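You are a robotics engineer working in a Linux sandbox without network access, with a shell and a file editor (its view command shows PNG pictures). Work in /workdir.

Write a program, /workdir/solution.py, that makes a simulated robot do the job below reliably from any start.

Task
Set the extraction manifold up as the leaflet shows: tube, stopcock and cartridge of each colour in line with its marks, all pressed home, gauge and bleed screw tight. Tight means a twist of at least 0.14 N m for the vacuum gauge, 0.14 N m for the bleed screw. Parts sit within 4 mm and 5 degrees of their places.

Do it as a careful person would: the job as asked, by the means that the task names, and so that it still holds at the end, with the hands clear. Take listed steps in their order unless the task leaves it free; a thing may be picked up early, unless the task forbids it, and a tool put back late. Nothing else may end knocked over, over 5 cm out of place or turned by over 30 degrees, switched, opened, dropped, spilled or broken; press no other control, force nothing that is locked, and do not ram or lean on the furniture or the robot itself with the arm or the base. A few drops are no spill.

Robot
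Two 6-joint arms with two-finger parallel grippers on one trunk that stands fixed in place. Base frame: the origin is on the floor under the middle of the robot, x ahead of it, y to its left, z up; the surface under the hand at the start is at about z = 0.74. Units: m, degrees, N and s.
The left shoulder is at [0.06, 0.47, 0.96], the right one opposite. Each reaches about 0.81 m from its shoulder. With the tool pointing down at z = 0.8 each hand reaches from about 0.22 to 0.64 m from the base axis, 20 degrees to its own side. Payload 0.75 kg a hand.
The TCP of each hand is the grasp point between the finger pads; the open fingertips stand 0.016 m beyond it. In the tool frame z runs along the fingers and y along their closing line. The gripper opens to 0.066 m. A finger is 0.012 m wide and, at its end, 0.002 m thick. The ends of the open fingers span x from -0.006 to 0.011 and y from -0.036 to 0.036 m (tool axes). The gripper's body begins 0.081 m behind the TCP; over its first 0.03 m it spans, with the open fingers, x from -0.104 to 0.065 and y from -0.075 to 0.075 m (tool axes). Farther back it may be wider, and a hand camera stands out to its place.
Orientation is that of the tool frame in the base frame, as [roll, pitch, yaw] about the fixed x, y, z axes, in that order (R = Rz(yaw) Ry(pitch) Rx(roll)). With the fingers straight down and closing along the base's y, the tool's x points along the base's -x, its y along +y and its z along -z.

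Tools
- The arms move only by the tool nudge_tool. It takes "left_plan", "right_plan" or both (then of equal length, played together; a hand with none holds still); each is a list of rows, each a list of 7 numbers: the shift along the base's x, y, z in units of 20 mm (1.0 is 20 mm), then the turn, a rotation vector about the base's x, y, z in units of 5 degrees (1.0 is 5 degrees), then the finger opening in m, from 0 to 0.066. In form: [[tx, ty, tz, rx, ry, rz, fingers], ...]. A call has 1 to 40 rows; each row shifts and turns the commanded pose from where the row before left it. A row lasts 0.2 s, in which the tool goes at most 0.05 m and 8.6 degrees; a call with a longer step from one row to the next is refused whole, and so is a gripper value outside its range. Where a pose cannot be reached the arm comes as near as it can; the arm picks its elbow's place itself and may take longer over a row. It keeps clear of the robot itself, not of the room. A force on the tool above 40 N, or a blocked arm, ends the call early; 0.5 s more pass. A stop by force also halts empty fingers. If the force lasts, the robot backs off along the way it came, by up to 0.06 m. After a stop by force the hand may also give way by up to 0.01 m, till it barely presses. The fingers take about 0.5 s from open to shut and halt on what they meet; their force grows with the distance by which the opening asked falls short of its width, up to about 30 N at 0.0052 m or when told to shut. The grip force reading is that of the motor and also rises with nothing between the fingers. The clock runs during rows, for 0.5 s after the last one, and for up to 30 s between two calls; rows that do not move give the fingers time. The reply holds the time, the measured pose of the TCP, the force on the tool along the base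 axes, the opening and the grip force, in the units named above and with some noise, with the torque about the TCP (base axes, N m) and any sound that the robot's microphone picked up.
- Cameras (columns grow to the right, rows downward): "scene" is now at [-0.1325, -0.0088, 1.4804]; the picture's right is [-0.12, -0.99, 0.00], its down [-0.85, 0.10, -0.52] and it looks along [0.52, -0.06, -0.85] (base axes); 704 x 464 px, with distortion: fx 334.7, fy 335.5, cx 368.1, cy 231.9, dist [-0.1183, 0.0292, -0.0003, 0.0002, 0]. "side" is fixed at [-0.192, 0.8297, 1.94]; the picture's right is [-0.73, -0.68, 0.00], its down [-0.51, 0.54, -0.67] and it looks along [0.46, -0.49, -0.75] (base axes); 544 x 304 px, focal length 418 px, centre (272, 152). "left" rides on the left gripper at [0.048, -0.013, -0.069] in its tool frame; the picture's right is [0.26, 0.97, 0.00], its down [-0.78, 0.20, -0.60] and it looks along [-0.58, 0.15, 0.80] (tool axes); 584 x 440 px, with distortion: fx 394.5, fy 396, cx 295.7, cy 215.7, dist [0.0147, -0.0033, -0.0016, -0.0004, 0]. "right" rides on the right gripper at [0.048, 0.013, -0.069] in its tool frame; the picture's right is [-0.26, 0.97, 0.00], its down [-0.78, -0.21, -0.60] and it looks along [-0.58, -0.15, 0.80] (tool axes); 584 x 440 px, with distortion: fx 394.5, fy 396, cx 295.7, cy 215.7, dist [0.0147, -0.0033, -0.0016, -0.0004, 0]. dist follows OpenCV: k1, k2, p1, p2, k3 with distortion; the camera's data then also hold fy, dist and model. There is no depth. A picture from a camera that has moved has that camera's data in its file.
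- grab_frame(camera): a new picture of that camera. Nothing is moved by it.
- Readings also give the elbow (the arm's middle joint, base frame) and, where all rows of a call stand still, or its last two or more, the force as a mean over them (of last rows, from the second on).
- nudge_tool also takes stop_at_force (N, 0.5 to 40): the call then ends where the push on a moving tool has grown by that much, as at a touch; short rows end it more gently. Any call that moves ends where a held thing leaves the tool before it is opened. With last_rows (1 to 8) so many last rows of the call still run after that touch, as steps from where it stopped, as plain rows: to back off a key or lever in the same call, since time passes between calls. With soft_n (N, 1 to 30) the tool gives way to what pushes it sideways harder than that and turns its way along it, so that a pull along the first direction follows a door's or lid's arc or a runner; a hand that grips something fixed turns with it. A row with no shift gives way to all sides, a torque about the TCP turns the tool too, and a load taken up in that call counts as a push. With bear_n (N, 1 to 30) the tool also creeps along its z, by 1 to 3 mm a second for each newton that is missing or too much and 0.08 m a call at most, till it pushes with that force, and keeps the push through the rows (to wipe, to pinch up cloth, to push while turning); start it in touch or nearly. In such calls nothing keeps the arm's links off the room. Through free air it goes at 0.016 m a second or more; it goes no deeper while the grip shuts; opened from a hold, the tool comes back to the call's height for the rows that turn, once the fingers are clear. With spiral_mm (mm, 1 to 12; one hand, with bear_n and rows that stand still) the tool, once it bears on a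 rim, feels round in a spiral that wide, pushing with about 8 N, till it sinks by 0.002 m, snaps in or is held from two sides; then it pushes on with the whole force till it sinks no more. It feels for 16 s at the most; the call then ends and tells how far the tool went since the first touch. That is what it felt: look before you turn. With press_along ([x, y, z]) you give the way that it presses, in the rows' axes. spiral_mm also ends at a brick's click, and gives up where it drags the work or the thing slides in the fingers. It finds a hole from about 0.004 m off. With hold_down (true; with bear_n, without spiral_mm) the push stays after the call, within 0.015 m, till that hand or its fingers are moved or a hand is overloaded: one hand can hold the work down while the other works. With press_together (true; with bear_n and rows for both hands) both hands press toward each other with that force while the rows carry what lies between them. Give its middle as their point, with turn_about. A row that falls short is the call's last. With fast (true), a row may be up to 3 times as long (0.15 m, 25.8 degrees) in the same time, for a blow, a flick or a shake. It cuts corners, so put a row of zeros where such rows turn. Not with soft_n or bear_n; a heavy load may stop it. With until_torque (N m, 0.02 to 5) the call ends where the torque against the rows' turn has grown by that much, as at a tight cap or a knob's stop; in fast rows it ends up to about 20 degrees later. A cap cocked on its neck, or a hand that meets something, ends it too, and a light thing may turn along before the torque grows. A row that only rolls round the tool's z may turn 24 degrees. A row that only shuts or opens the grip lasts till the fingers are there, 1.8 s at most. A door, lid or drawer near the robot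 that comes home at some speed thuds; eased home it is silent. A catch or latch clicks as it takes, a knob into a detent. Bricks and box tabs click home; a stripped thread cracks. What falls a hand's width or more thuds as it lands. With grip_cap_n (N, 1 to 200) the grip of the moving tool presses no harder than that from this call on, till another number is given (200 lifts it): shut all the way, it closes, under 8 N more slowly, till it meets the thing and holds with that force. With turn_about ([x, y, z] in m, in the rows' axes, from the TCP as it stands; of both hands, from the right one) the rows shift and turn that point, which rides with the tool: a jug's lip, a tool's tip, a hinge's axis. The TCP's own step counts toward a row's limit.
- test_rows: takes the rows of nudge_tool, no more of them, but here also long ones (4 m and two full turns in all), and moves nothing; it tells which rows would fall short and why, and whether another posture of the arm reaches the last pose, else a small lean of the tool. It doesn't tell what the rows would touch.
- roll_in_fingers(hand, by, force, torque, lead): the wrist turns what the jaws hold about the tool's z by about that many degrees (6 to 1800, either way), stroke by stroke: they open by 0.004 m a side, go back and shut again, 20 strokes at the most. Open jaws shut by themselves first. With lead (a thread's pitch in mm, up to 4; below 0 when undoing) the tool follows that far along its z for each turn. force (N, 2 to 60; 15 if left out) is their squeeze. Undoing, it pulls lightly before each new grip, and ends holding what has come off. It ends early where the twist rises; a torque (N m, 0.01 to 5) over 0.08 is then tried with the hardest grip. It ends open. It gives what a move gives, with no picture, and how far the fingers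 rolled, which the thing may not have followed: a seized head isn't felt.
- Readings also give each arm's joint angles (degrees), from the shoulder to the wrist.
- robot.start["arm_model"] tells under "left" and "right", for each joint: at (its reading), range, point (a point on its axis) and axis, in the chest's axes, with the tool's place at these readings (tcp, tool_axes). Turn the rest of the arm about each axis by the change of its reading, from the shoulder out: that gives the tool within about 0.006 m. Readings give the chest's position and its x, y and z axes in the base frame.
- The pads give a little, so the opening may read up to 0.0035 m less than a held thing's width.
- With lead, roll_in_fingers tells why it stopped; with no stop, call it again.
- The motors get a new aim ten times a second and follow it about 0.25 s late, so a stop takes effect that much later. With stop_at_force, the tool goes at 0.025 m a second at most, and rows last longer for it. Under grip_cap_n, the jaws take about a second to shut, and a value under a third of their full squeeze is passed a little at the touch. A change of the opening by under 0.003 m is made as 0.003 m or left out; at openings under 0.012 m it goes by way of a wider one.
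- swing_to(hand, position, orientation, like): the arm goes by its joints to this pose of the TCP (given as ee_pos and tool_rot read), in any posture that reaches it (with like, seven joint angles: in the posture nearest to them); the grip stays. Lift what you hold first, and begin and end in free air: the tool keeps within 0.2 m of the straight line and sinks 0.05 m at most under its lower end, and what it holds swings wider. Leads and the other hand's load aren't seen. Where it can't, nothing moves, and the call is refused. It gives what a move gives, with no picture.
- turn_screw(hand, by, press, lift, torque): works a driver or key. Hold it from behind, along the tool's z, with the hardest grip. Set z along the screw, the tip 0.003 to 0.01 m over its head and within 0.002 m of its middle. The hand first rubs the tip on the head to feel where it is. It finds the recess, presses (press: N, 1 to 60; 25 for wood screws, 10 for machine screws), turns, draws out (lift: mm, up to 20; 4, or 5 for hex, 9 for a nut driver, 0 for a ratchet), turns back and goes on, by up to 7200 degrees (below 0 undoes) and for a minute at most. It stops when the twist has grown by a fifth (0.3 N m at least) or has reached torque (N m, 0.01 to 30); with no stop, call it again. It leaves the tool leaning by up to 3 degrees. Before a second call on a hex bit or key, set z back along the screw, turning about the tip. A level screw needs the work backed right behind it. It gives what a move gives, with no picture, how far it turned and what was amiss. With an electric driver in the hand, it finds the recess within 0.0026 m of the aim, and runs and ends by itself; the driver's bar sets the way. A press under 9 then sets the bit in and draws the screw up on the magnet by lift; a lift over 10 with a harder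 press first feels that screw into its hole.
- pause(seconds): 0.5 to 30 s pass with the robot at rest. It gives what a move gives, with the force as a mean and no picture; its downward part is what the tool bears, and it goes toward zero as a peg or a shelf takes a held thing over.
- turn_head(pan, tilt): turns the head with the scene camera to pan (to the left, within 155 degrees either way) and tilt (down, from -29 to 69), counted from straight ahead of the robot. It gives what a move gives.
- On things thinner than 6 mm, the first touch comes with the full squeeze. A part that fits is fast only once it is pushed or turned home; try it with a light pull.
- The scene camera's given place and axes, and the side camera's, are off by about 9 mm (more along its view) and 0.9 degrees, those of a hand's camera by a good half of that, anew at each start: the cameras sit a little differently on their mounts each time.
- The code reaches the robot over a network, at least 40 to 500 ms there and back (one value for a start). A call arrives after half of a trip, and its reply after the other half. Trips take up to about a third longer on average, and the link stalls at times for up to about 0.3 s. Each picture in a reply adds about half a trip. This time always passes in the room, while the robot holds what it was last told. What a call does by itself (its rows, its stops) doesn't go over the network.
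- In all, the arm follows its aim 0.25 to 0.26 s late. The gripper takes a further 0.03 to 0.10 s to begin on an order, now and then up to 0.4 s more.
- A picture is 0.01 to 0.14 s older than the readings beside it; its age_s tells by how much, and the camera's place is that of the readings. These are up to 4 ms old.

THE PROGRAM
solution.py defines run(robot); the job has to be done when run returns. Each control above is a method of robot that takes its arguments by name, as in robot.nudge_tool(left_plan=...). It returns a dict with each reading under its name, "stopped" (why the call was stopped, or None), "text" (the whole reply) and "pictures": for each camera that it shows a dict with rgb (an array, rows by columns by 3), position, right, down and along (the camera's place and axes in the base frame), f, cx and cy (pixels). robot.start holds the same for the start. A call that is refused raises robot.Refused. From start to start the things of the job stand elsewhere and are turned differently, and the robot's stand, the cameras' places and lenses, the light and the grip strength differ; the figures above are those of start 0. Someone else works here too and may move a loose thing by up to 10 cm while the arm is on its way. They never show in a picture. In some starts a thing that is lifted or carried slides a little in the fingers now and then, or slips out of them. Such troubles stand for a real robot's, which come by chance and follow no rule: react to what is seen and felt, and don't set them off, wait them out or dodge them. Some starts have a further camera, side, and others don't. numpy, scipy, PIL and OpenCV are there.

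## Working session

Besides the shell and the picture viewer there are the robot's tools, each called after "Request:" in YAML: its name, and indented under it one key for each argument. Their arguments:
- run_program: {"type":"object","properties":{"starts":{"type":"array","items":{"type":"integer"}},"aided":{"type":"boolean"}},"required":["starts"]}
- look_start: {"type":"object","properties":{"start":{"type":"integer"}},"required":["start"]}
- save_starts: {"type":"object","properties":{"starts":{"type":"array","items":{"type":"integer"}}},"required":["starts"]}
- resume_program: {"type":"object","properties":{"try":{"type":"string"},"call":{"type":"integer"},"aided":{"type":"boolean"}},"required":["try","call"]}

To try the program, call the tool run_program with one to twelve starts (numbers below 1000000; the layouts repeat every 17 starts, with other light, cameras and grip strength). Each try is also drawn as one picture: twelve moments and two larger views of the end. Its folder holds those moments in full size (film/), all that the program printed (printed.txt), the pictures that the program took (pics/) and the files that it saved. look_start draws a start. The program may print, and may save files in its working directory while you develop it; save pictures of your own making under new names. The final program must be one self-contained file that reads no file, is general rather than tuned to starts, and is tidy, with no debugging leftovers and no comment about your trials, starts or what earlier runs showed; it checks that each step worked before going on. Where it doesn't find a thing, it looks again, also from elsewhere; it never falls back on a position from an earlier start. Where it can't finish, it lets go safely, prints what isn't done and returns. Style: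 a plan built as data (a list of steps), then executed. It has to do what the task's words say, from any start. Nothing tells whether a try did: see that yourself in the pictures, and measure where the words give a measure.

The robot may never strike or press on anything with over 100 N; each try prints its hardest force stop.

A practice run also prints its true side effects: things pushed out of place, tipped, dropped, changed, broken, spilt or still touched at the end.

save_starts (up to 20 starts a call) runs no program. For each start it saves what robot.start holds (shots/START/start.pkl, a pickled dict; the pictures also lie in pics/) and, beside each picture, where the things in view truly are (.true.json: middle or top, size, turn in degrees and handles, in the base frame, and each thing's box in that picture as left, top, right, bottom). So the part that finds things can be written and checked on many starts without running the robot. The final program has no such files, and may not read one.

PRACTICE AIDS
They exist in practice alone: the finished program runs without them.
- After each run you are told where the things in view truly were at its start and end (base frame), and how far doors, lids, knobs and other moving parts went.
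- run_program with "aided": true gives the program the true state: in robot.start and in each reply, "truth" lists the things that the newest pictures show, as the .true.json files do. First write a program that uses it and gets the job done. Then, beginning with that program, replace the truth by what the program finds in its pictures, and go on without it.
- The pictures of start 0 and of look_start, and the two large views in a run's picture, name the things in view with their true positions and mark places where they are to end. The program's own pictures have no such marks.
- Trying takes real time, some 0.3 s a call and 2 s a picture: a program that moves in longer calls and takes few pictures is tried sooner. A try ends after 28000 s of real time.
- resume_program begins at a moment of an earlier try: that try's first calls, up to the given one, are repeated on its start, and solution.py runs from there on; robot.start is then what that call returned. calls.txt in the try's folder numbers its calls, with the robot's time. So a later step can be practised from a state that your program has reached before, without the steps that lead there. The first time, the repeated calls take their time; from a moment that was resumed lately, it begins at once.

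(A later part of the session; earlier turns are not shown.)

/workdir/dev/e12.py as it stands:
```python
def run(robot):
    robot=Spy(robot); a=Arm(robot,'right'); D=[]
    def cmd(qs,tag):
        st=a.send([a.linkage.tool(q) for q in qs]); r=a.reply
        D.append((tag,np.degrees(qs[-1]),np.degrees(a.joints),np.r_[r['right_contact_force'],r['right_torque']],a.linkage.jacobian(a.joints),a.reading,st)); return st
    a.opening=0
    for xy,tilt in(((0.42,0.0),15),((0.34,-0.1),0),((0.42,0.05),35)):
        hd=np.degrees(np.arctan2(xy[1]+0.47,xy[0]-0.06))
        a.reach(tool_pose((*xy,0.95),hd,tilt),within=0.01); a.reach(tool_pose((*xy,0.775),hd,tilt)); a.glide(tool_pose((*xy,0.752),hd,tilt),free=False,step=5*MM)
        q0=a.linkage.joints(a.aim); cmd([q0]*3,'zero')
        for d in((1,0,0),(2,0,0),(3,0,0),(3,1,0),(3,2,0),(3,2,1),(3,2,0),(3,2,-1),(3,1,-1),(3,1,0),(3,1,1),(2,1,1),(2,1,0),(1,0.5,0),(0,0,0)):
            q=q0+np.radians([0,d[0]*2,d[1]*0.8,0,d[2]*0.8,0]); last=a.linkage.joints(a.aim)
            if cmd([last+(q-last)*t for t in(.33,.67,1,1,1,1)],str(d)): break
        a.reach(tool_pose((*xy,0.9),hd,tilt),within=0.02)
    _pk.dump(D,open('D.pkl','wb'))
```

```bash
cd /workdir/dev; wc -l p*.py dbg.py e12.py; cat p1_base.py p2_solids.py
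```

```text
   95 p1_base.py
  161 p2_solids.py
  289 p3_vision.py
  159 p4_things.py
  166 p5_arm.py
   56 p6_bench.py
  164 p7_hand.py
   50 p8_racks.py
  204 p9_plan.py
   13 plot.py
   51 dbg.py
   15 e12.py
 1423 total
"""Sets up a vacuum extraction manifold with a two-armed robot.

The arms are soft and their readings are only roughly true, so every grasp and every insertion
is steered by the hand's own camera: solid models of the parts are fitted to the edges in its
pictures. The scene camera supplies a map of the bench, which is used to plan the grasps and to
slide the tank to where the working arm reaches it.
"""
from collections import namedtuple
from itertools import product

import cv2
import numpy as np
from scipy.optimize import least_squares, linear_sum_assignment
from scipy.sparse import csr_matrix
from scipy.sparse.csgraph import dijkstra
from scipy.spatial import ConvexHull
from scipy.spatial.transform import Rotation

MM = 0.001
BENCH = 0.74
UP = np.array([0.0, 0.0, 1.0])
COLOURS = ("red", "yellow", "green", "blue", "purple")


class Trouble(Exception):
    """A step could not be done."""


class Lost(Trouble):
    """A thing is not where the map has it."""

    def __init__(self, thing):
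        super().__init__(f"the {thing.name} was not found")
        self.thing = thing


# ----------------------------------------------------------------------------------------------
# Poses: 4 x 4 matrices, metres and degrees
# ----------------------------------------------------------------------------------------------

def turn(vector):
    return cv2.Rodrigues(np.asarray(vector, float))[0]


def turn_vector(matrix):
    return Rotation.from_matrix(matrix).as_rotvec()


def pose(place=(0, 0, 0), rotation=None):
    result = np.eye(4)
    result[:3, 3] = place
    if rotation is not None:
        result[:3, :3] = rotation
    return result


def planar(x, y, yaw, z=0.0):
    return pose((x, y, z), turn(UP * np.radians(yaw)))


def lift(height):
    return pose(UP * height)


def inverse(frame):
    rotation = frame[:3, :3].T
    return pose(-rotation @ frame[:3, 3], rotation)


def apply(frame, points):
    return np.asarray(points, float) @ frame[:3, :3].T + frame[:3, 3]


def yaw_of(frame):
    return np.degrees(np.arctan2(frame[1, 0], frame[0, 0]))


def lean_of(frame):
    return np.degrees(np.arccos(np.clip(frame[2, 2], -1, 1)))


def wrap(angle):
    return (angle + 180) % 360 - 180


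def unit(vectors):
    return vectors / (np.linalg.norm(vectors, axis=-1, keepdims=True) + 1e-12)


def tool_pose(place, heading, tilt=0.0):
    """The tool pointing down, then leant by tilt so that it points toward the heading."""
    leant = turn((0, -np.radians(tilt), 0)) @ np.diag([-1.0, 1.0, -1.0])
    return pose(place, turn(UP * np.radians(heading)) @ leant)


# ----------------------------------------------------------------------------------------------
# Solid models
# ----------------------------------------------------------------------------------------------

# How each material looks, as a multiple of the bench's red, green and blue, and how opaque it is.
LOOKS = {
    "white": (1.20, 1.27, 1.42, 1.0),
    "grey": (0.60, 0.63, 0.70, 1.0),
    "dark": (0.41, 0.45, 0.54, 1.0),
    "black": (0.22, 0.23, 0.27, 1.0),
    "finger": (0.16, 0.17, 0.19, 1.0),
    "brass": (0.80, 0.62, 0.17, 1.0),
    "clear": (0.62, 0.68, 0.78, 0.65),
    "glass": (0.62, 0.82, 0.85, 0.14),
    "glass edges": (1.0, 1.0, 1.0, 0.0),
    "red": (1.10, 0.38, 0.40, 1.0),
    "yellow": (1.30, 1.18, 0.40, 1.0),
    "green": (0.42, 0.88, 0.60, 1.0),
    "blue": (0.42, 0.65, 1.38, 1.0),
    "purple": (0.72, 0.52, 1.18, 1.0),
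}
SIDE_LIGHT = np.array([0.56, 0.53, 0.48])
EDGE_SPACING = 1.25 * MM


class Hull:
    """A convex solid with flat faces. trust tells how far a fit may rely on its edges."""

    def __init__(self, corners, look, trust=1.0):
        self.corners, self.look, self.trust = np.array(corners, float) * MM, look, trust
        hull = ConvexHull(self.corners)
        self.planes = hull.equations[np.unique(hull.equations.round(5), axis=0, return_index=True)[1]]
        self.lines = sorted(
            tuple(sorted(set(hull.simplices[face]) & set(hull.simplices[other])))
            for face, others in enumerate(hull.neighbors) for other in others
            if face < other and hull.equations[face, :3] @ hull.equations[other, :3] < 0.95)

    def edges(self):
        points, tangents = [], []
        for first, second in self.lines:
            start, span = self.corners[first], self.corners[second] - self.corners[first]
            count = int(np.linalg.norm(span) / EDGE_SPACING - 0.33)
            points.append(start + np.outer((np.arange(count) + 1) / (count + 1), span))
            tangents.append(np.tile(unit(span), (count, 1)))
        return np.vstack(points), np.vstack(tangents)


class Cylinder:
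    """An upright cylinder; one of no height is a printed disc or the mouth of a hole."""

    def __init__(self, x, y, diameter, bottom, top, look, trust=1.0):
        self.flat = top == bottom
        top += 0.05 * self.flat
        self.shape = np.array([x, y, diameter / 2, bottom, top]) * MM
        self.look, self.trust = look, trust
        x, y, radius = x * MM, y * MM, diameter / 2 * MM
        self.corners = np.array([(x + radius * np.cos(a), y + radius * np.sin(a), z * MM)
                                 for a in np.arange(8) * np.pi / 4 for z in (bottom, top)])

    def edges(self):
        x, y, radius, bottom, top = self.shape
        count = 24 if radius > 5.3 * MM else 12
        angles = np.arange(count) * 2 * np.pi / count
        outward = np.column_stack([np.cos(angles), np.sin(angles), 0 * angles])
        heights = (top,) if self.flat else (bottom, top)
        return (np.vstack([(x, y, z) + radius * outward for z in heights]),
                np.vstack([np.cross(UP, outward)] * len(heights)))

    def outline(self, eye):
        """Points on the two lines that bound the cylinder as seen from the eye."""
        x, y, radius, bottom, top = self.shape
        count = int((top - bottom) / (1.5 * MM) - 0.33)
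        toward = np.arctan2(eye[1] - y, eye[0] - x)
        spread = np.arccos(min(1.0, radius / (np.hypot(eye[0] - x, eye[1] - y) + 1e-9)))
        return np.array([(x + radius * np.cos(a), y + radius * np.sin(a), z)
                         for a in (toward - spread, toward + spread)
                         for z in np.linspace(bottom, top, max(count, 0) + 2)[1:-1]]).reshape(-1, 3)


def box(xs, ys, zs, look, trust=1.0):
    """A box between the given limits in mm; a single number stands for a width about zero."""
    xs, ys, zs = [(-v / 2, v / 2) if np.isscalar(v) else v for v in (xs, ys, zs)]
    return Hull([(x, y, z) for x in xs for y in ys for z in zs], look, trust)


class Model:
    """Solids that are fixed to one another."""

    def __init__(self, solids):
        self.solids = solids
        self.rounds = [s for s in solids if isinstance(s, Cylinder)]
        hulls = [s for s in solids if isinstance(s, Hull)]
        self.shapes = np.array([s.shape for s in self.rounds]).reshape(-1, 5)
        most = max([len(s.planes) for s in hulls], default=1)
        self.planes = np.array([np.resize(s.planes, (most, 4)) for s in hulls]).reshape(-1, most, 4)
        self.looks = np.array([LOOKS[s.look] for s in self.rounds + hulls])
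        self.corners = np.vstack([s.corners for s in solids])
        self.fixed_edges = [(*s.edges(), s) for s in solids if s.trust]

    def edges(self, eye):
        """Points, tangents, trust and glassiness of all edges that may show from the eye."""
        found = list(self.fixed_edges)
        for solid in self.rounds:
            if solid.trust:
                points = solid.outline(eye)
                found.append((points, np.tile(UP, (len(points), 1)), solid))
        counts = [len(f[0]) for f in found]
        return (np.vstack([f[0] for f in found]), np.vstack([f[1] for f in found]),
                np.repeat([f[2].trust for f in found], counts),
                np.repeat([f[2].look.startswith("glass") for f in found], counts))

    def gap(self, points):
        """How far each point is from the nearest solid, at least."""
        sideways = np.linalg.norm(points[:, None, :2] - self.shapes[:, :2], axis=2) - self.shapes[:, 2]
        rounds = np.maximum(sideways, np.maximum(self.shapes[:, 3] - points[:, 2:], points[:, 2:] - self.shapes[:, 4]))
        hulls = (self.planes[..., :3] @ points.T + self.planes[..., 3:]).max(1).T
        return np.hstack([rounds, hulls]).min(1)

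    def hits(self, eye, rays):
        """Distance to each solid along each ray (infinite for a miss), and whether it is hit from above."""
        with np.errstate(divide="ignore", invalid="ignore"):
            offset = eye[:2] - self.shapes[:, :2]
            flat = (rays[:, :2] ** 2).sum(1)[:, None] + 1e-12
            half = rays[:, :2] @ offset.T
            root = np.sqrt(half ** 2 - flat * ((offset ** 2).sum(1) - self.shapes[:, 2] ** 2))
            low, high = [(self.shapes[:, k] - eye[2]) / rays[:, 2:] for k in (3, 4)]
            side, cap = (-half - root) / flat, np.minimum(low, high)
            enter, leave = np.maximum(side, cap), np.minimum((-half + root) / flat, np.maximum(low, high))
            round_hits = np.where((enter < leave) & (enter > 0), enter, np.inf)
            round_tops = (cap > side) & (rays[:, 2:] < 0)
            slope = (rays @ self.planes[..., :3].reshape(-1, 3).T).reshape(len(rays), *self.planes.shape[:2])
            reach = -(self.planes[..., :3] @ eye + self.planes[..., 3]) / slope
            entries = np.where(slope < 0, reach, -np.inf)
            enter, leave = entries.max(2), np.where(slope > 0, reach, np.inf).min(2)
            hull_hits = np.where((enter < leave) & (enter > 0), enter, np.inf)
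            hull_tops = self.planes[np.arange(len(self.planes)), entries.argmax(2), 2] > 0.8
        return np.hstack([round_hits, hull_hits]), np.hstack([round_tops, hull_tops])


def trace(scene, eye, rays, reach=None):
    """The colour that each ray meets in a scene of (model, pose) pairs, and how much light gets
    as far as reach."""
    distances, tops, looks = [], [], []
    for model, frame in scene:
        distance, top = model.hits(apply(inverse(frame), eye), rays @ frame[:3, :3])
        met = np.isfinite(distance).any(0)
        distances.append(distance[:, met])
        tops.append(top[:, met])
        looks.append(model.looks[met])
    distances, tops, looks = np.hstack(distances), np.hstack(tops), np.vstack(looks)
    order = np.argsort(distances, 1)[:, :9]
    distances, tops = np.take_along_axis(distances, order, 1), np.take_along_axis(tops, order, 1)
    opacity = looks[order, 3] * np.isfinite(distances)
    colours = looks[order, :3] * np.where((tops | (opacity < 1))[..., None], 1.0, SIDE_LIGHT)
    through = np.cumprod(np.column_stack([np.ones(len(rays)), 1 - opacity]), 1)
    colour = (colours * (opacity * through[:, :-1])[..., None]).sum(1) + through[:, -1:]
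    if reach is None:
        return colour
    return colour, np.prod(1 - opacity * (distances < reach[:, None] - 0.4 * MM), 1)
```

```bash
cd /workdir/dev; cat p3_vision.py p4_things.py
```

```text
# ----------------------------------------------------------------------------------------------
# Pictures, and fitting models to them
# ----------------------------------------------------------------------------------------------

def tones(colours):
    """Brightness, green against red and blue against green, as logarithms."""
    logs = np.log(np.maximum(colours, 0) + 0.08)
    return np.stack([np.log(np.maximum(colours.mean(-1), 0) + 0.08),
                     logs[..., 1] - logs[..., 0], logs[..., 2] - logs[..., 1]], -1)


def bench_colour(pixels):
    """The commonest warm, bright colour among the pixels."""
    pixels = pixels.reshape(-1, 3)
    level = pixels.mean(1)
    pixels = pixels[(level > 0.55 * np.percentile(level, 90)) & (pixels.max(1) < 252)] + 1
    casts = np.log(pixels[:, 1:] / pixels[:, :2])
    counts, reds, blues = np.histogram2d(*casts.T, bins=100, range=[(-0.6, 0.4)] * 2)
    counts = cv2.GaussianBlur(counts, (0, 0), 1.2)
    peaks = np.argwhere((counts == cv2.dilate(counts, np.ones((5, 5)))) & (counts > 0.25 * counts.max()))
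    red, blue = peaks[np.argmin(peaks.sum(1))]
    near = np.hypot(casts[:, 0] - reds[red] - 0.005, casts[:, 1] - blues[blue] - 0.005) < 0.03
    return np.median(pixels[near], 0)


class Picture:
    """A picture with its lens and the camera's pose; colours are multiples of the bench's."""

    def __init__(self, data, frame=None, bench=None):
        axes = np.column_stack([data["right"], data["down"], data["along"]])
        self.frame = pose(data["position"], Rotation.from_matrix(axes).as_matrix()) if frame is None else frame
        self.focal = np.array([data["f"], data.get("fy", data["f"])])
        self.centre = np.array([data["cx"], data["cy"]])
        self.distortion = np.array(data.get("dist", np.zeros(5)), float)
        rgb = np.asarray(data["rgb"], np.float32)
        self.size = np.array(rgb.shape[1::-1])
        small = cv2.blur(rgb, (3, 3))[::3, ::3].reshape(-1, 3)
        self.bench = bench_colour(small) if bench is None else bench
        ratios = small / self.bench
        bare = (np.abs(tones(ratios)[:, 1:]).max(1) < 0.035) & (ratios.mean(1) > 0.5)
        level = np.median(ratios[bare]) if bare.mean() > 0.04 else np.percentile(ratios.mean(1), 90) / 1.1
        self.colours = (rgb / (self.bench * level)).astype(np.float32)

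    @property
    def eye(self):
        return self.frame[:3, 3]

    def project(self, points):
        """Pixels of points; those behind or far beside the camera land far outside the picture."""
        seen = (points - self.eye) @ self.frame[:3, :3]
        depth = np.maximum(seen[..., 2], 1e-6)
        x, y = np.clip(seen[..., 0] / depth, -9, 9), np.clip(seen[..., 1] / depth, -9, 9)
        k1, k2, p1, p2, k3 = self.distortion
        square = np.minimum(x * x + y * y, 2.5)
        radial = 1 + square * (k1 + square * (k2 + square * k3))
        bent = np.stack([x * radial + 2 * p1 * x * y + p2 * (square + 2 * x * x),
                         y * radial + 2 * p2 * x * y + p1 * (square + 2 * y * y)], -1)
        return bent * self.focal + self.centre - 0.5

    def rays(self, pixels):
        lens = np.array([[self.focal[0], 0, self.centre[0]], [0, self.focal[1], self.centre[1]], [0, 0, 1]])
        flat = cv2.undistortPoints(np.asarray(pixels, float).reshape(-1, 1, 2) + 0.5, lens, self.distortion)
        return unit(np.column_stack([flat[:, 0], np.ones(len(flat))])) @ self.frame[:3, :3].T

    def shows(self, pixels, margin=0):
        return ((pixels > margin) & (pixels < self.size - 1 - margin)).all(-1)

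    def sample(self, pixels, image=None):
        pixels = pixels.astype(np.float32)
        return cv2.remap(self.colours if image is None else image, pixels[..., 0], pixels[..., 1],
                         cv2.INTER_LINEAR, borderMode=cv2.BORDER_REPLICATE)


class Matches:
    """The edges of a model that should show in a picture, and where they are found in it."""

    def __init__(self, picture, model, frame, others, search):
        self.picture = picture
        points, tangents, trust, glass = model.edges(apply(inverse(frame), picture.eye))
        placed = apply(frame, points)
        pixels = picture.project(placed)
        along = picture.project(placed + tangents @ frame[:3, :3].T * MM) - pixels
        scale = np.linalg.norm(along, axis=1)
        stride = np.ceil(4.0 / (scale * EDGE_SPACING / MM + 1e-6)).clip(1, 99).astype(int)
        index = np.flatnonzero(picture.shows(pixels, 5) & (np.arange(len(points)) % stride == 0))
        self.count = 0
        if len(index):
            index, sides = self._showing(index, placed, pixels, unit(along), glass, [(model, frame)] + others)
            self.count = len(index)
        self.index, self.points, self.trust = index, points[index], trust[index]
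        self.normals = unit(along[index]) @ np.array([[0.0, 1.0], [-1.0, 0.0]])
        self.pixels = pixels[index]
        self.shifts = self.steps = np.zeros((0, 2 * search + 1))
        if self.count:
            self.shifts, self.steps = self._search(sides, glass[index], search)

    def _showing(self, index, placed, pixels, along, glass, scene):
        """Keeps the edge points that are in sight and have a clear, lone step of colour."""
        picture = self.picture
        away = placed[index] - picture.eye
        reach = np.linalg.norm(away, axis=1)
        index = index[trace(scene, picture.eye, away / reach[:, None], reach)[1] > 0.4]
        if not len(index):
            return index, None
        normals = along[index] @ np.array([[0.0, 1.0], [-1.0, 0.0]])
        probes = pixels[index, None] + np.array([-2.2, -0.5, 0.5, 2.2])[:, None] * normals[:, None]
        sides = tones(trace(scene, picture.eye, picture.rays(probes))).reshape(-1, 4, 3)
        weights = np.array([1.0, 4.0, 3.0])
        step = np.linalg.norm((sides[:, 2] - sides[:, 1]) * weights, axis=1)
        clutter = sum(np.linalg.norm((sides[:, a] - sides[:, b]) * weights, axis=1) for a, b in ((0, 1), (2, 3)))
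        keep = (step > np.where(glass[index], 0.08, 0.12)) & (clutter < 0.4 * step)
        return index[keep], sides[keep, 1:3]

    def _search(self, sides, glass, search):
        """The steps of colour along each normal: where they lie, and how like the expected one they are."""
        offsets = np.arange(-search - 4, search + 5)
        along = self.normals @ np.array([[0.0, 1.0], [-1.0, 0.0]])
        line = self.pixels[:, None] + offsets[:, None] * self.normals[:, None]
        spread = np.where(glass, 2.0, 1.0)[:, None, None] * along[:, None]
        profile = np.mean([self.picture.sample(line + k * spread) for k in (-1.5, -0.5, 0.5, 1.5)], 0)
        profile = cv2.sepFilter2D(profile, -1, np.array([0.25, 0.5, 0.25]), np.ones(1))
        shades, expected = tones(profile), sides[:, 1] - sides[:, 0]
        tint = cv2.sepFilter2D(shades[..., 1], -1, np.array([-1.0, -1.0, 0, 1.0, 1.0]), np.ones(1))
        strength = np.where(glass[:, None], (tint * np.sign(expected[:, 1:2]))[:, 1:-1],
                            np.linalg.norm(profile[:, 2:] - profile[:, :-2], axis=2))[:, 2:-2]
        before, peak, after = strength[:, :-2], strength[:, 1:-1], strength[:, 2:]
        left, right = shades[:, 2:-6], shades[:, 6:-2]
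        size = np.linalg.norm(expected[:, 1:], axis=1, keepdims=True)
        grain = 0.02 * (np.exp(-sides[..., 0].min(1, keepdims=True)) - 0.8)
        slack = np.column_stack([0.22 + 0.4 * np.abs(expected[:, 0]),
                                 0.02 + 0.4 * size + grain, 0.03 + 0.4 * size + grain])
        cost = (((right - left - 0.85 * expected[:, None]) / slack[:, None]) ** 2).sum(2)
        for seen, side in ((left, sides[:, 0]), (right, sides[:, 1])):
            vivid = np.linalg.norm(side[:, 1:], axis=1, keepdims=True)
            slack = np.array([0.6, 0.05, 0.07]) + np.array([0, 0.45, 0.45]) * (vivid + 0.3 * size + 2 * grain)
            cost += np.minimum((((seen - side[:, None]) / slack[:, None]) ** 2).sum(2), 5)
        faint = np.where(glass, 0.03, 0.05)[:, None]
        quality = np.exp(-cost / 6) * np.maximum(peak, 0) ** 2 / (peak ** 2 + faint ** 2)
        quality *= (peak >= before) & (peak > after)
        within = (0.5 * (after - before) / np.maximum(2 * peak - before - after, 1e-6)).clip(-0.5, 0.5)
        return offsets[4:-4] + within, quality

    def predict(self, frame):
        """How many pixels each edge shifts along its normal if the model stands at frame."""
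        return ((self.picture.project(apply(frame, self.points)) - self.pixels) * self.normals).sum(1)


class Fit:
    """The pose of a model that best explains the edges in a picture with other things in it.

    The pose may leave the guess by about slack = (mm along x, y, z, degrees about x, y, z), in the
    model's axes and about the pivot. Edges are searched for within fewer and fewer pixels.
    """

    def __init__(self, picture, model, others, guess, slack, pivot=(0, 0, 0), searches=(24, 8, 4)):
        self.guess, self.pivot = guess, np.asarray(pivot, float)
        self.stiffness = np.diag(1 / np.r_[np.array(slack[:3]) * MM, np.radians(slack[3:])] ** 2)
        self.change = np.zeros(6)
        for search in searches:
            self.matches = Matches(picture, model, self.frame, others, search)
            if search > 6 and self.matches.steps.any():
                self._vote(search)
            for tolerance in np.geomspace(1.0 + search / 6, 0.7 + search / 16, 4):
                self._improve(tolerance)
        self._judge()

    def _moved(self, change):
        rotation = turn(change[3:])
        return self.guess @ pose(self.pivot + change[:3] - rotation @ self.pivot, rotation)

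    @property
    def frame(self):
        return self._moved(self.change)

    def _linearise(self):
        shifts = self.matches.predict(self.frame)
        moved = [self.matches.predict(self._moved(self.change + 1e-6 * axis)) for axis in np.eye(6)]
        return shifts, (np.column_stack(moved) - shifts[:, None]) / 1e-6

    def _nearest(self, shifts, tolerance):
        """For each edge, how far the likeliest step lies from it, and how good that step is."""
        errors = shifts[:, None] - self.matches.shifts
        best = np.argmax(self.matches.steps / (1 + (errors / (2 * tolerance)) ** 2), 1)[:, None]
        return np.take_along_axis(errors, best, 1)[:, 0], np.take_along_axis(self.matches.steps, best, 1)[:, 0]

    def _vote(self, search):
        """Draws poses from handfuls of steps and takes the one that the most telling edges agree with."""
        slopes, steps, trust = self._linearise()[1], self.matches.steps, self.matches.trust
        spread = np.linalg.inv(slopes.T @ (slopes * trust[:, None]) / 4 + self.stiffness)
        say = np.sqrt(((slopes @ spread) * slopes).sum(1)) * trust
        chances = (steps ** 2 * say[:, None]).ravel()
        drawn = np.random.default_rng(0).choice(chances.size, (1500, 8), p=chances / chances.sum())
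        chosen, shifts = slopes[drawn // steps.shape[1]], self.matches.shifts.ravel()[drawn][..., None]
        across = chosen.transpose(0, 2, 1) / 2
        changes = np.linalg.solve(across @ chosen + self.stiffness,
                                  across @ shifts - (self.stiffness @ self.change)[:, None])[..., 0]
        changes[0] = 0
        width = 0.8 + search / 16
        near = cv2.GaussianBlur(steps, (0, 0), width, sigmaY=0.01, borderType=cv2.BORDER_CONSTANT) * 2.5 * width
        near = np.pad(np.minimum(near, steps.max(1, keepdims=True)), ((0, 0), (1, 1)))
        columns = np.rint(changes @ slopes.T).astype(int).clip(-search - 1, search + 1) + search + 1
        strain = (((self.change + changes) @ self.stiffness) * (self.change + changes)).sum(1)
        self.change = self.change + changes[np.argmax(near[np.arange(len(say)), columns] @ say / say.sum() - 0.004 * strain)]

    def _improve(self, tolerance):
        shifts, slopes = self._linearise()
        errors, quality = self._nearest(shifts, tolerance)
        weights = quality * self.matches.trust / (1 + (errors / tolerance) ** 2) ** 2 / (2 * tolerance) ** 2
        self.information = slopes.T @ (slopes * weights[:, None]) + self.stiffness
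        self.change = self.change - np.linalg.solve(
            self.information, slopes.T @ (weights * errors) + self.stiffness @ self.change)

    def _judge(self):
        """support is the share of the expected edges that are where the model puts them, weakest the
        same for the direction with the least of it, and doubt how far the pivot may be off."""
        shifts, slopes = self._linearise()
        errors, quality = self._nearest(shifts, 1.0)
        trust = self.matches.trust
        agreed = trust * (np.abs(errors) < 1.5) * (quality > 0.12)
        expected, found = [slopes.T @ (slopes * share[:, None]) / 20 + self.stiffness for share in (trust, agreed)]
        self.support = agreed.sum() / (trust.sum() + 5)
        self.weakest = min(np.linalg.eigvals(np.linalg.solve(expected, found)).real.min(), self.support)
        self.doubt = np.sqrt(np.trace(np.linalg.inv(self.information)[:3, :3]))


def ramp(values, start, end):
    return np.clip((values - start) / (end - start), 0, 1)


def kinds_in(picture):
    """For each kind of surface, how much each pixel looks like it (0 to 1)."""
    shades = tones(cv2.GaussianBlur(picture.colours, (0, 0), 0.7))
    level, green, blue = np.exp(shades[..., 0]) - 0.08, shades[..., 1], shades[..., 2]
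    neutral = tones(np.array(LOOKS["white"][:3]))[1:] / 2
    cast = shades[..., 1:] - neutral
    vivid = ramp(np.linalg.norm(cast, axis=2), 0.15, 0.45) * ramp(level, 0.16, 0.26)
    kinds = {}
    for name in COLOURS:
        kinds[name] = vivid * ramp(unit(cast) @ unit(tones(np.array(LOOKS[name][:3]))[1:] - neutral), 0.72, 0.9)
    kinds["vivid"] = np.max([kinds[name] for name in COLOURS], 0)
    kinds["dark"] = ramp(level, 0.7, 0.5) * (1 - vivid)
    kinds["white"] = ramp(blue, 0.04, 0.09) * ramp(level, 0.75, 0.95) * (1 - vivid)
    kinds["tinted"] = ramp(green, 0.012, 0.04) * ramp(level, 0.6, 0.75) * ramp(blue - green, 0.04, 0.01) * (1 - vivid)
    kinds["bench"] = ramp(green, 0.04, 0.02) * ramp(blue, 0.08, 0.04) * ramp(level, 0.55, 0.7) * (1 - vivid)
    return {name: image.astype(np.float32) for name, image in kinds.items()}


def search_bench(picture, kinds, probes, centre, reach, yaws, cell, wanted=3, base=BENCH):
    """The likeliest poses, with scores, of a thing that stands within reach = (x, y) of the centre.

    Probes are (x, y, z in mm, kind of surface, weight) in the thing's own axes.
    """
    margin = int(np.ceil(max(np.hypot(p[0], p[1]) for p in probes) * MM / cell)) + 1
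    counts = [int(r / cell) for r in reach]
    xs, ys = [c + np.arange(-n - margin, n + margin + 1) * cell for c, n in zip(centre, counts)]
    grid = np.stack(np.meshgrid(xs, ys, indexing="ij"), -1)
    layers = {}
    for height in {p[2] for p in probes}:
        pixels = picture.project(np.dstack([grid, np.full(grid.shape[:2], base + height * MM)]))
        for kind in {p[3] for p in probes if p[2] == height}:
            layers[height, kind] = picture.sample(pixels, kinds[kind]) * picture.shows(pixels)
    scores = np.zeros((len(yaws), 2 * counts[0] + 1, 2 * counts[1] + 1), np.float32)
    offsets = np.array([p[:3] for p in probes]) * MM
    for score, yaw in zip(scores, yaws):
        for (i, j, _), probe in zip(np.rint(apply(planar(0, 0, yaw), offsets) / cell).astype(int) + margin, probes):
            score += probe[4] * layers[probe[2], probe[3]][i:i + score.shape[0], j:j + score.shape[1]]
    scores /= sum(p[4] for p in probes if p[4] > 0)
    best = scores.max(0)
    found = []
    for _ in range(wanted):
        i, j = np.unravel_index(best.argmax(), best.shape)
        found.append((best[i, j], planar(xs[i + margin], ys[j + margin], yaws[scores[:, i, j].argmax()], base)))
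        cv2.circle(best, (int(j), int(i)), int(0.025 / cell), -9, -1)
    return found


def fingers(opening):
    """Both fingers in the tool's axes."""
    solids = []
    for side in (1, -1):
        inner = opening / MM / 2 - 0.1
        tip = [(x, side * (inner + y), 16) for x in (-1.5, 8.5) for y in (0, 1.7)]
        knee = [(x, side * (inner + y), -29) for x in (-17.6, 17.6) for y in (4.45, 21.3)]
        root = [(x, side * (inner + y), z) for x, z in ((-19, -29), (19, -27), (30, -37), (30, -60), (-28, -60))
                for y in (4, 26)]
        solids += [Hull(tip + knee, "finger"), Hull(root, "finger", 0)]
    return Model(solids)


# ----------------------------------------------------------------------------------------------
# The things on the bench (sizes in mm; each has its origin under its middle)
# ----------------------------------------------------------------------------------------------

Part = namedtuple("Part", "kind colour")
GAUGE, BLEED = Part("gauge", "black"), Part("bleed screw", "brass")
PORT_PITCH, RACK_PITCH, THREAD_X = 34, 37, 116
BANDS = {"tube": 62, "cartridge": 57, "stopcock": 17}
TANK_FLOOR, TANK_RIM, LID_LEGS, LID_TOP, CARRIER_TOP = 6, 95, 28, 50, 52
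STACKING = {"tank": 0.0, "carrier": TANK_FLOOR * MM, "lid": (TANK_RIM - LID_LEGS) * MM}


def part_solids(part, x=0, z=0):
    """The solids of a small part whose lowest point is at x, z."""
    def ring(diameter, bottom, top, look, trust=1.0):
        return Cylinder(x, 0, diameter, z + bottom, z + top, look, trust)

    if part.kind == "tube":
        return [ring(16, 4, 50, "clear", 0.5), ring(16, 50, 73.5, part.colour), ring(16, 73.5, 75, "clear", 0.2)]
    if part.kind == "cartridge":
        return [ring(4, 0, 10, "clear", 0.3), ring(15.3, 12, 44, "clear", 0.5), ring(15.3, 44, 70, part.colour),
                ring(15.3, 70, 72.5, "clear", 0.2), ring(20, 72.5, 74, "clear", 0.2)]
    if part.kind == "stopcock":
        return [ring(4, 0, 8, "white", 0.3), ring(12, 8, 26, part.colour), ring(12, 26, 36, "white"),
                box((x - 1.4, x + 1.4), (-14.6, -10.7), (z + 10.4, z + 25.5), part.colour, 0.5),
                box((x - 3, x + 3), (-10.7, 0), (z + 15, z + 21), part.colour, 0)]
    if part.kind == "gauge":
        return [ring(10, 0, 17, "brass", 0), ring(40, 17, 35, "black"), ring(36, 35, 35, "white")]
    return [ring(10, 0, 17, "brass", 0), ring(25.4, 17, 29, "brass")]


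class Thing:
    """Something that stands on the bench, with the small parts that it holds."""

    def __init__(self, name, size, solids, probes, walls=None):
        self.name, self.size, self.solids, self.own_probes = name, size, solids, probes
        self.walls = walls
        self.holds = {}
        self.frame = None
        self.stack = [self]
        self._models = {}

    @property
    def bulk(self):
        """What a hand must keep clear of."""
        return self.walls or self.model

    def outline(self, margin=0.0):
        """The corners of its footprint, in its own axes."""
        half = np.array(self.size[:2]) * MM / 2 + margin
        return np.array([(x * half[0], y * half[1], 0) for x, y in ((1, 1), (-1, 1), (-1, -1), (1, -1))])

    @property
    def model(self):
        key = frozenset(self.holds.items())
        if key not in self._models:
            parts = [solid for part, seat in self.holds.items() for solid in part_solids(part, *seat)]
            self._models[key] = Model(self.solids + parts)
        return self._models[key]

    @property
    def probes(self):
        """Points of the thing, with the kind of surface that shows there."""
        marks = {kind: (height, "vivid") for kind, height in BANDS.items()}
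        marks.update({"gauge": (35, "white"), "bleed screw": (27, "yellow")})
        return self.own_probes + [(x, 0, z + marks[part.kind][0], marks[part.kind][1], 2)
                                  for part, (x, z) in self.holds.items()]

    def move_to(self, frame):
        """Moves it on the map, with all that it stands on or that stands on it."""
        change = frame @ inverse(self.frame)
        for thing in self.stack:
            moved = change @ thing.frame
            thing.frame = planar(*moved[:2, 3], yaw_of(moved), thing.frame[2, 3])

    def seat(self, part):
        x, z = self.holds[part]
        return pose((x * MM, 0, z * MM))


def grid(xs, ys, zs, kind, weight=1.0):
    return [(x, y, z, kind, weight) for x in xs for y in ys for z in zs]


def make_tank():
    """Each glass surface tints what lies behind it, so the tank is made of thin sheets."""
    def sheet(level):
        return level - 0.05, level

    solids = [box(279.4, 77.4, (-2, TANK_RIM), "glass edges"), box(268.4, 66, (7, TANK_RIM), "glass edges"),
              box(268.4, 66, sheet(7), "glass", 0)]
    for side in (1, -1):
        for x, y, bottom in ((139.7, 38.7, -2), (134.2, 33, 7)):
            solids += [box(2 * x, sheet(side * y), (bottom, TANK_RIM), "glass", 0),
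                       box(sheet(side * x), 2 * y, (bottom, TANK_RIM), "glass", 0)]
        solids += [box(279.4, (side * 33, side * 38.7), sheet(TANK_RIM), "glass", 0),
                   box((side * 134.2, side * 139.7), 66, sheet(TANK_RIM), "glass", 0)]
    probes = grid((-132, -90, -45, 0, 45, 90, 132), (-33, 33), (8, 48, 87), "tinted")
    walls = [box(280, (side * 33, side * 39), (0, TANK_RIM), "glass", 0) for side in (1, -1)]
    walls += [box((side * 134, side * 140), 78, (0, TANK_RIM), "glass", 0) for side in (1, -1)]
    return Thing("tank", (280, 78, TANK_RIM), solids, probes, Model(walls))


def make_carrier():
    solids = [box(265, 62, (0, 4), "white"), box(244, 38, (47, CARRIER_TOP), "white"),
              box(170, 32, (4, 20), "grey", 0)]
    solids += [Cylinder(side * 108, 0, 14, 4, 84, "white") for side in (1, -1)]
    probes = grid((-112, -88, -51, -17, 17, 51, 88, 112), (-13, 0, 13), (CARRIER_TOP,), "white", 0.4)
    probes += grid((-125, 125), (-24, 24), (4,), "white", 0.5)
    for index, colour in enumerate(COLOURS):
        x = (index - 2) * PORT_PITCH
        solids += [Cylinder(x, 0, 17.5, CARRIER_TOP, CARRIER_TOP, "grey", 0.4),
                   box((x - 9, x + 9), (-19.1, -11.5), (47, CARRIER_TOP + 0.1), colour)]
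        probes += [(x, -15, CARRIER_TOP, colour, 2), (x, 0, CARRIER_TOP, "dark", 0.6)]
    return Thing("carrier", (265, 62, 84), solids, probes)


def make_lid():
    solids = [box(280, 78, (30, 38), "white"), box(279, 77, (LID_LEGS, 30), "black", 0),
              box(265, 26, (38, LID_TOP), "white"), box((132, 152), 6, (41, 47), "brass", 0)]
    solids += [Cylinder(x, y, 8, 1, LID_LEGS, "black", 0.5) for x in (-129, 129) for y in (-28, 28)]
    solids += [Cylinder(x, 0, 11, LID_TOP, LID_TOP, "grey", 0.5) for x in (-THREAD_X, THREAD_X)]
    probes = grid((-130, -95, 95, 130), (-30, 30), (38,), "white") + grid((-51, -17, 17, 51), (0, 30), (44,), "white")
    for index, colour in enumerate(COLOURS):
        x = (index - 2) * PORT_PITCH
        solids += [Cylinder(x, -26, 16.8, 38, 38, colour), Cylinder(x, 0, 4.6, LID_TOP, LID_TOP, "dark", 0.3)]
        probes.append((x, -26, 38, colour, 3))
    return Thing("lid", (304, 78, LID_TOP), solids, probes)


def make_leaflet():
    """A board that leans back from the front edge of its footprint."""
    board = Hull([(x, y, z) for x in (-212, 212) for y, z in ((-80, 0), (80, 257), (80, 0))], "white", 0)
    probes = []
    for share in (0.04, 0.3, 0.6, 0.96):
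        y, z = 160 * share - 80, round(257 * share)
        probes += grid((-200, -140, -70, 0, 70, 140, 200), (y,), (z,), "white")
        probes += grid((-226, 226), (y,), (z,), "white", -1)
    probes += grid((-200, -100, 0, 100, 200), (-92,), (0,), "white", -1)
    probes += grid((-200, -100, 0, 100, 200), (88,), (272,), "white", -1)
    return Thing("leaflet", (424, 160, 257), [board], probes)


# For each kind of rack: its length, width and height, and how high above the bench its parts stand.
RACKS = {"tube": (190, 44, 30, 4), "cartridge": (190, 44, 34, 4), "stopcock": (190, 48, 16, 8),
         "screw": (130, 56, 18, 10)}


def make_rack(kind, colours=COLOURS):
    length, width, height, foot = RACKS[kind]
    xs, ys = np.linspace(-1, 1, 6) * (length / 2 - 6), (6 - width / 2, width / 2 - 6)
    probes = grid(xs, ys, (3, height), "dark", 0.5)
    probes += grid((-length / 2 - 12, length / 2 + 12), (0,), (height // 2,), "dark", -1)
    rack = Thing(kind + " rack", (length, width, height), [box(length, width, (0, height), "dark")], probes)
    if kind == "screw":
        rack.holds = {BLEED: (-33, foot), GAUGE: (33, foot)}
    else:
        rack.holds = {Part(kind, colour): ((index - 2) * RACK_PITCH, foot) for index, colour in enumerate(colours)}
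    return rack
```

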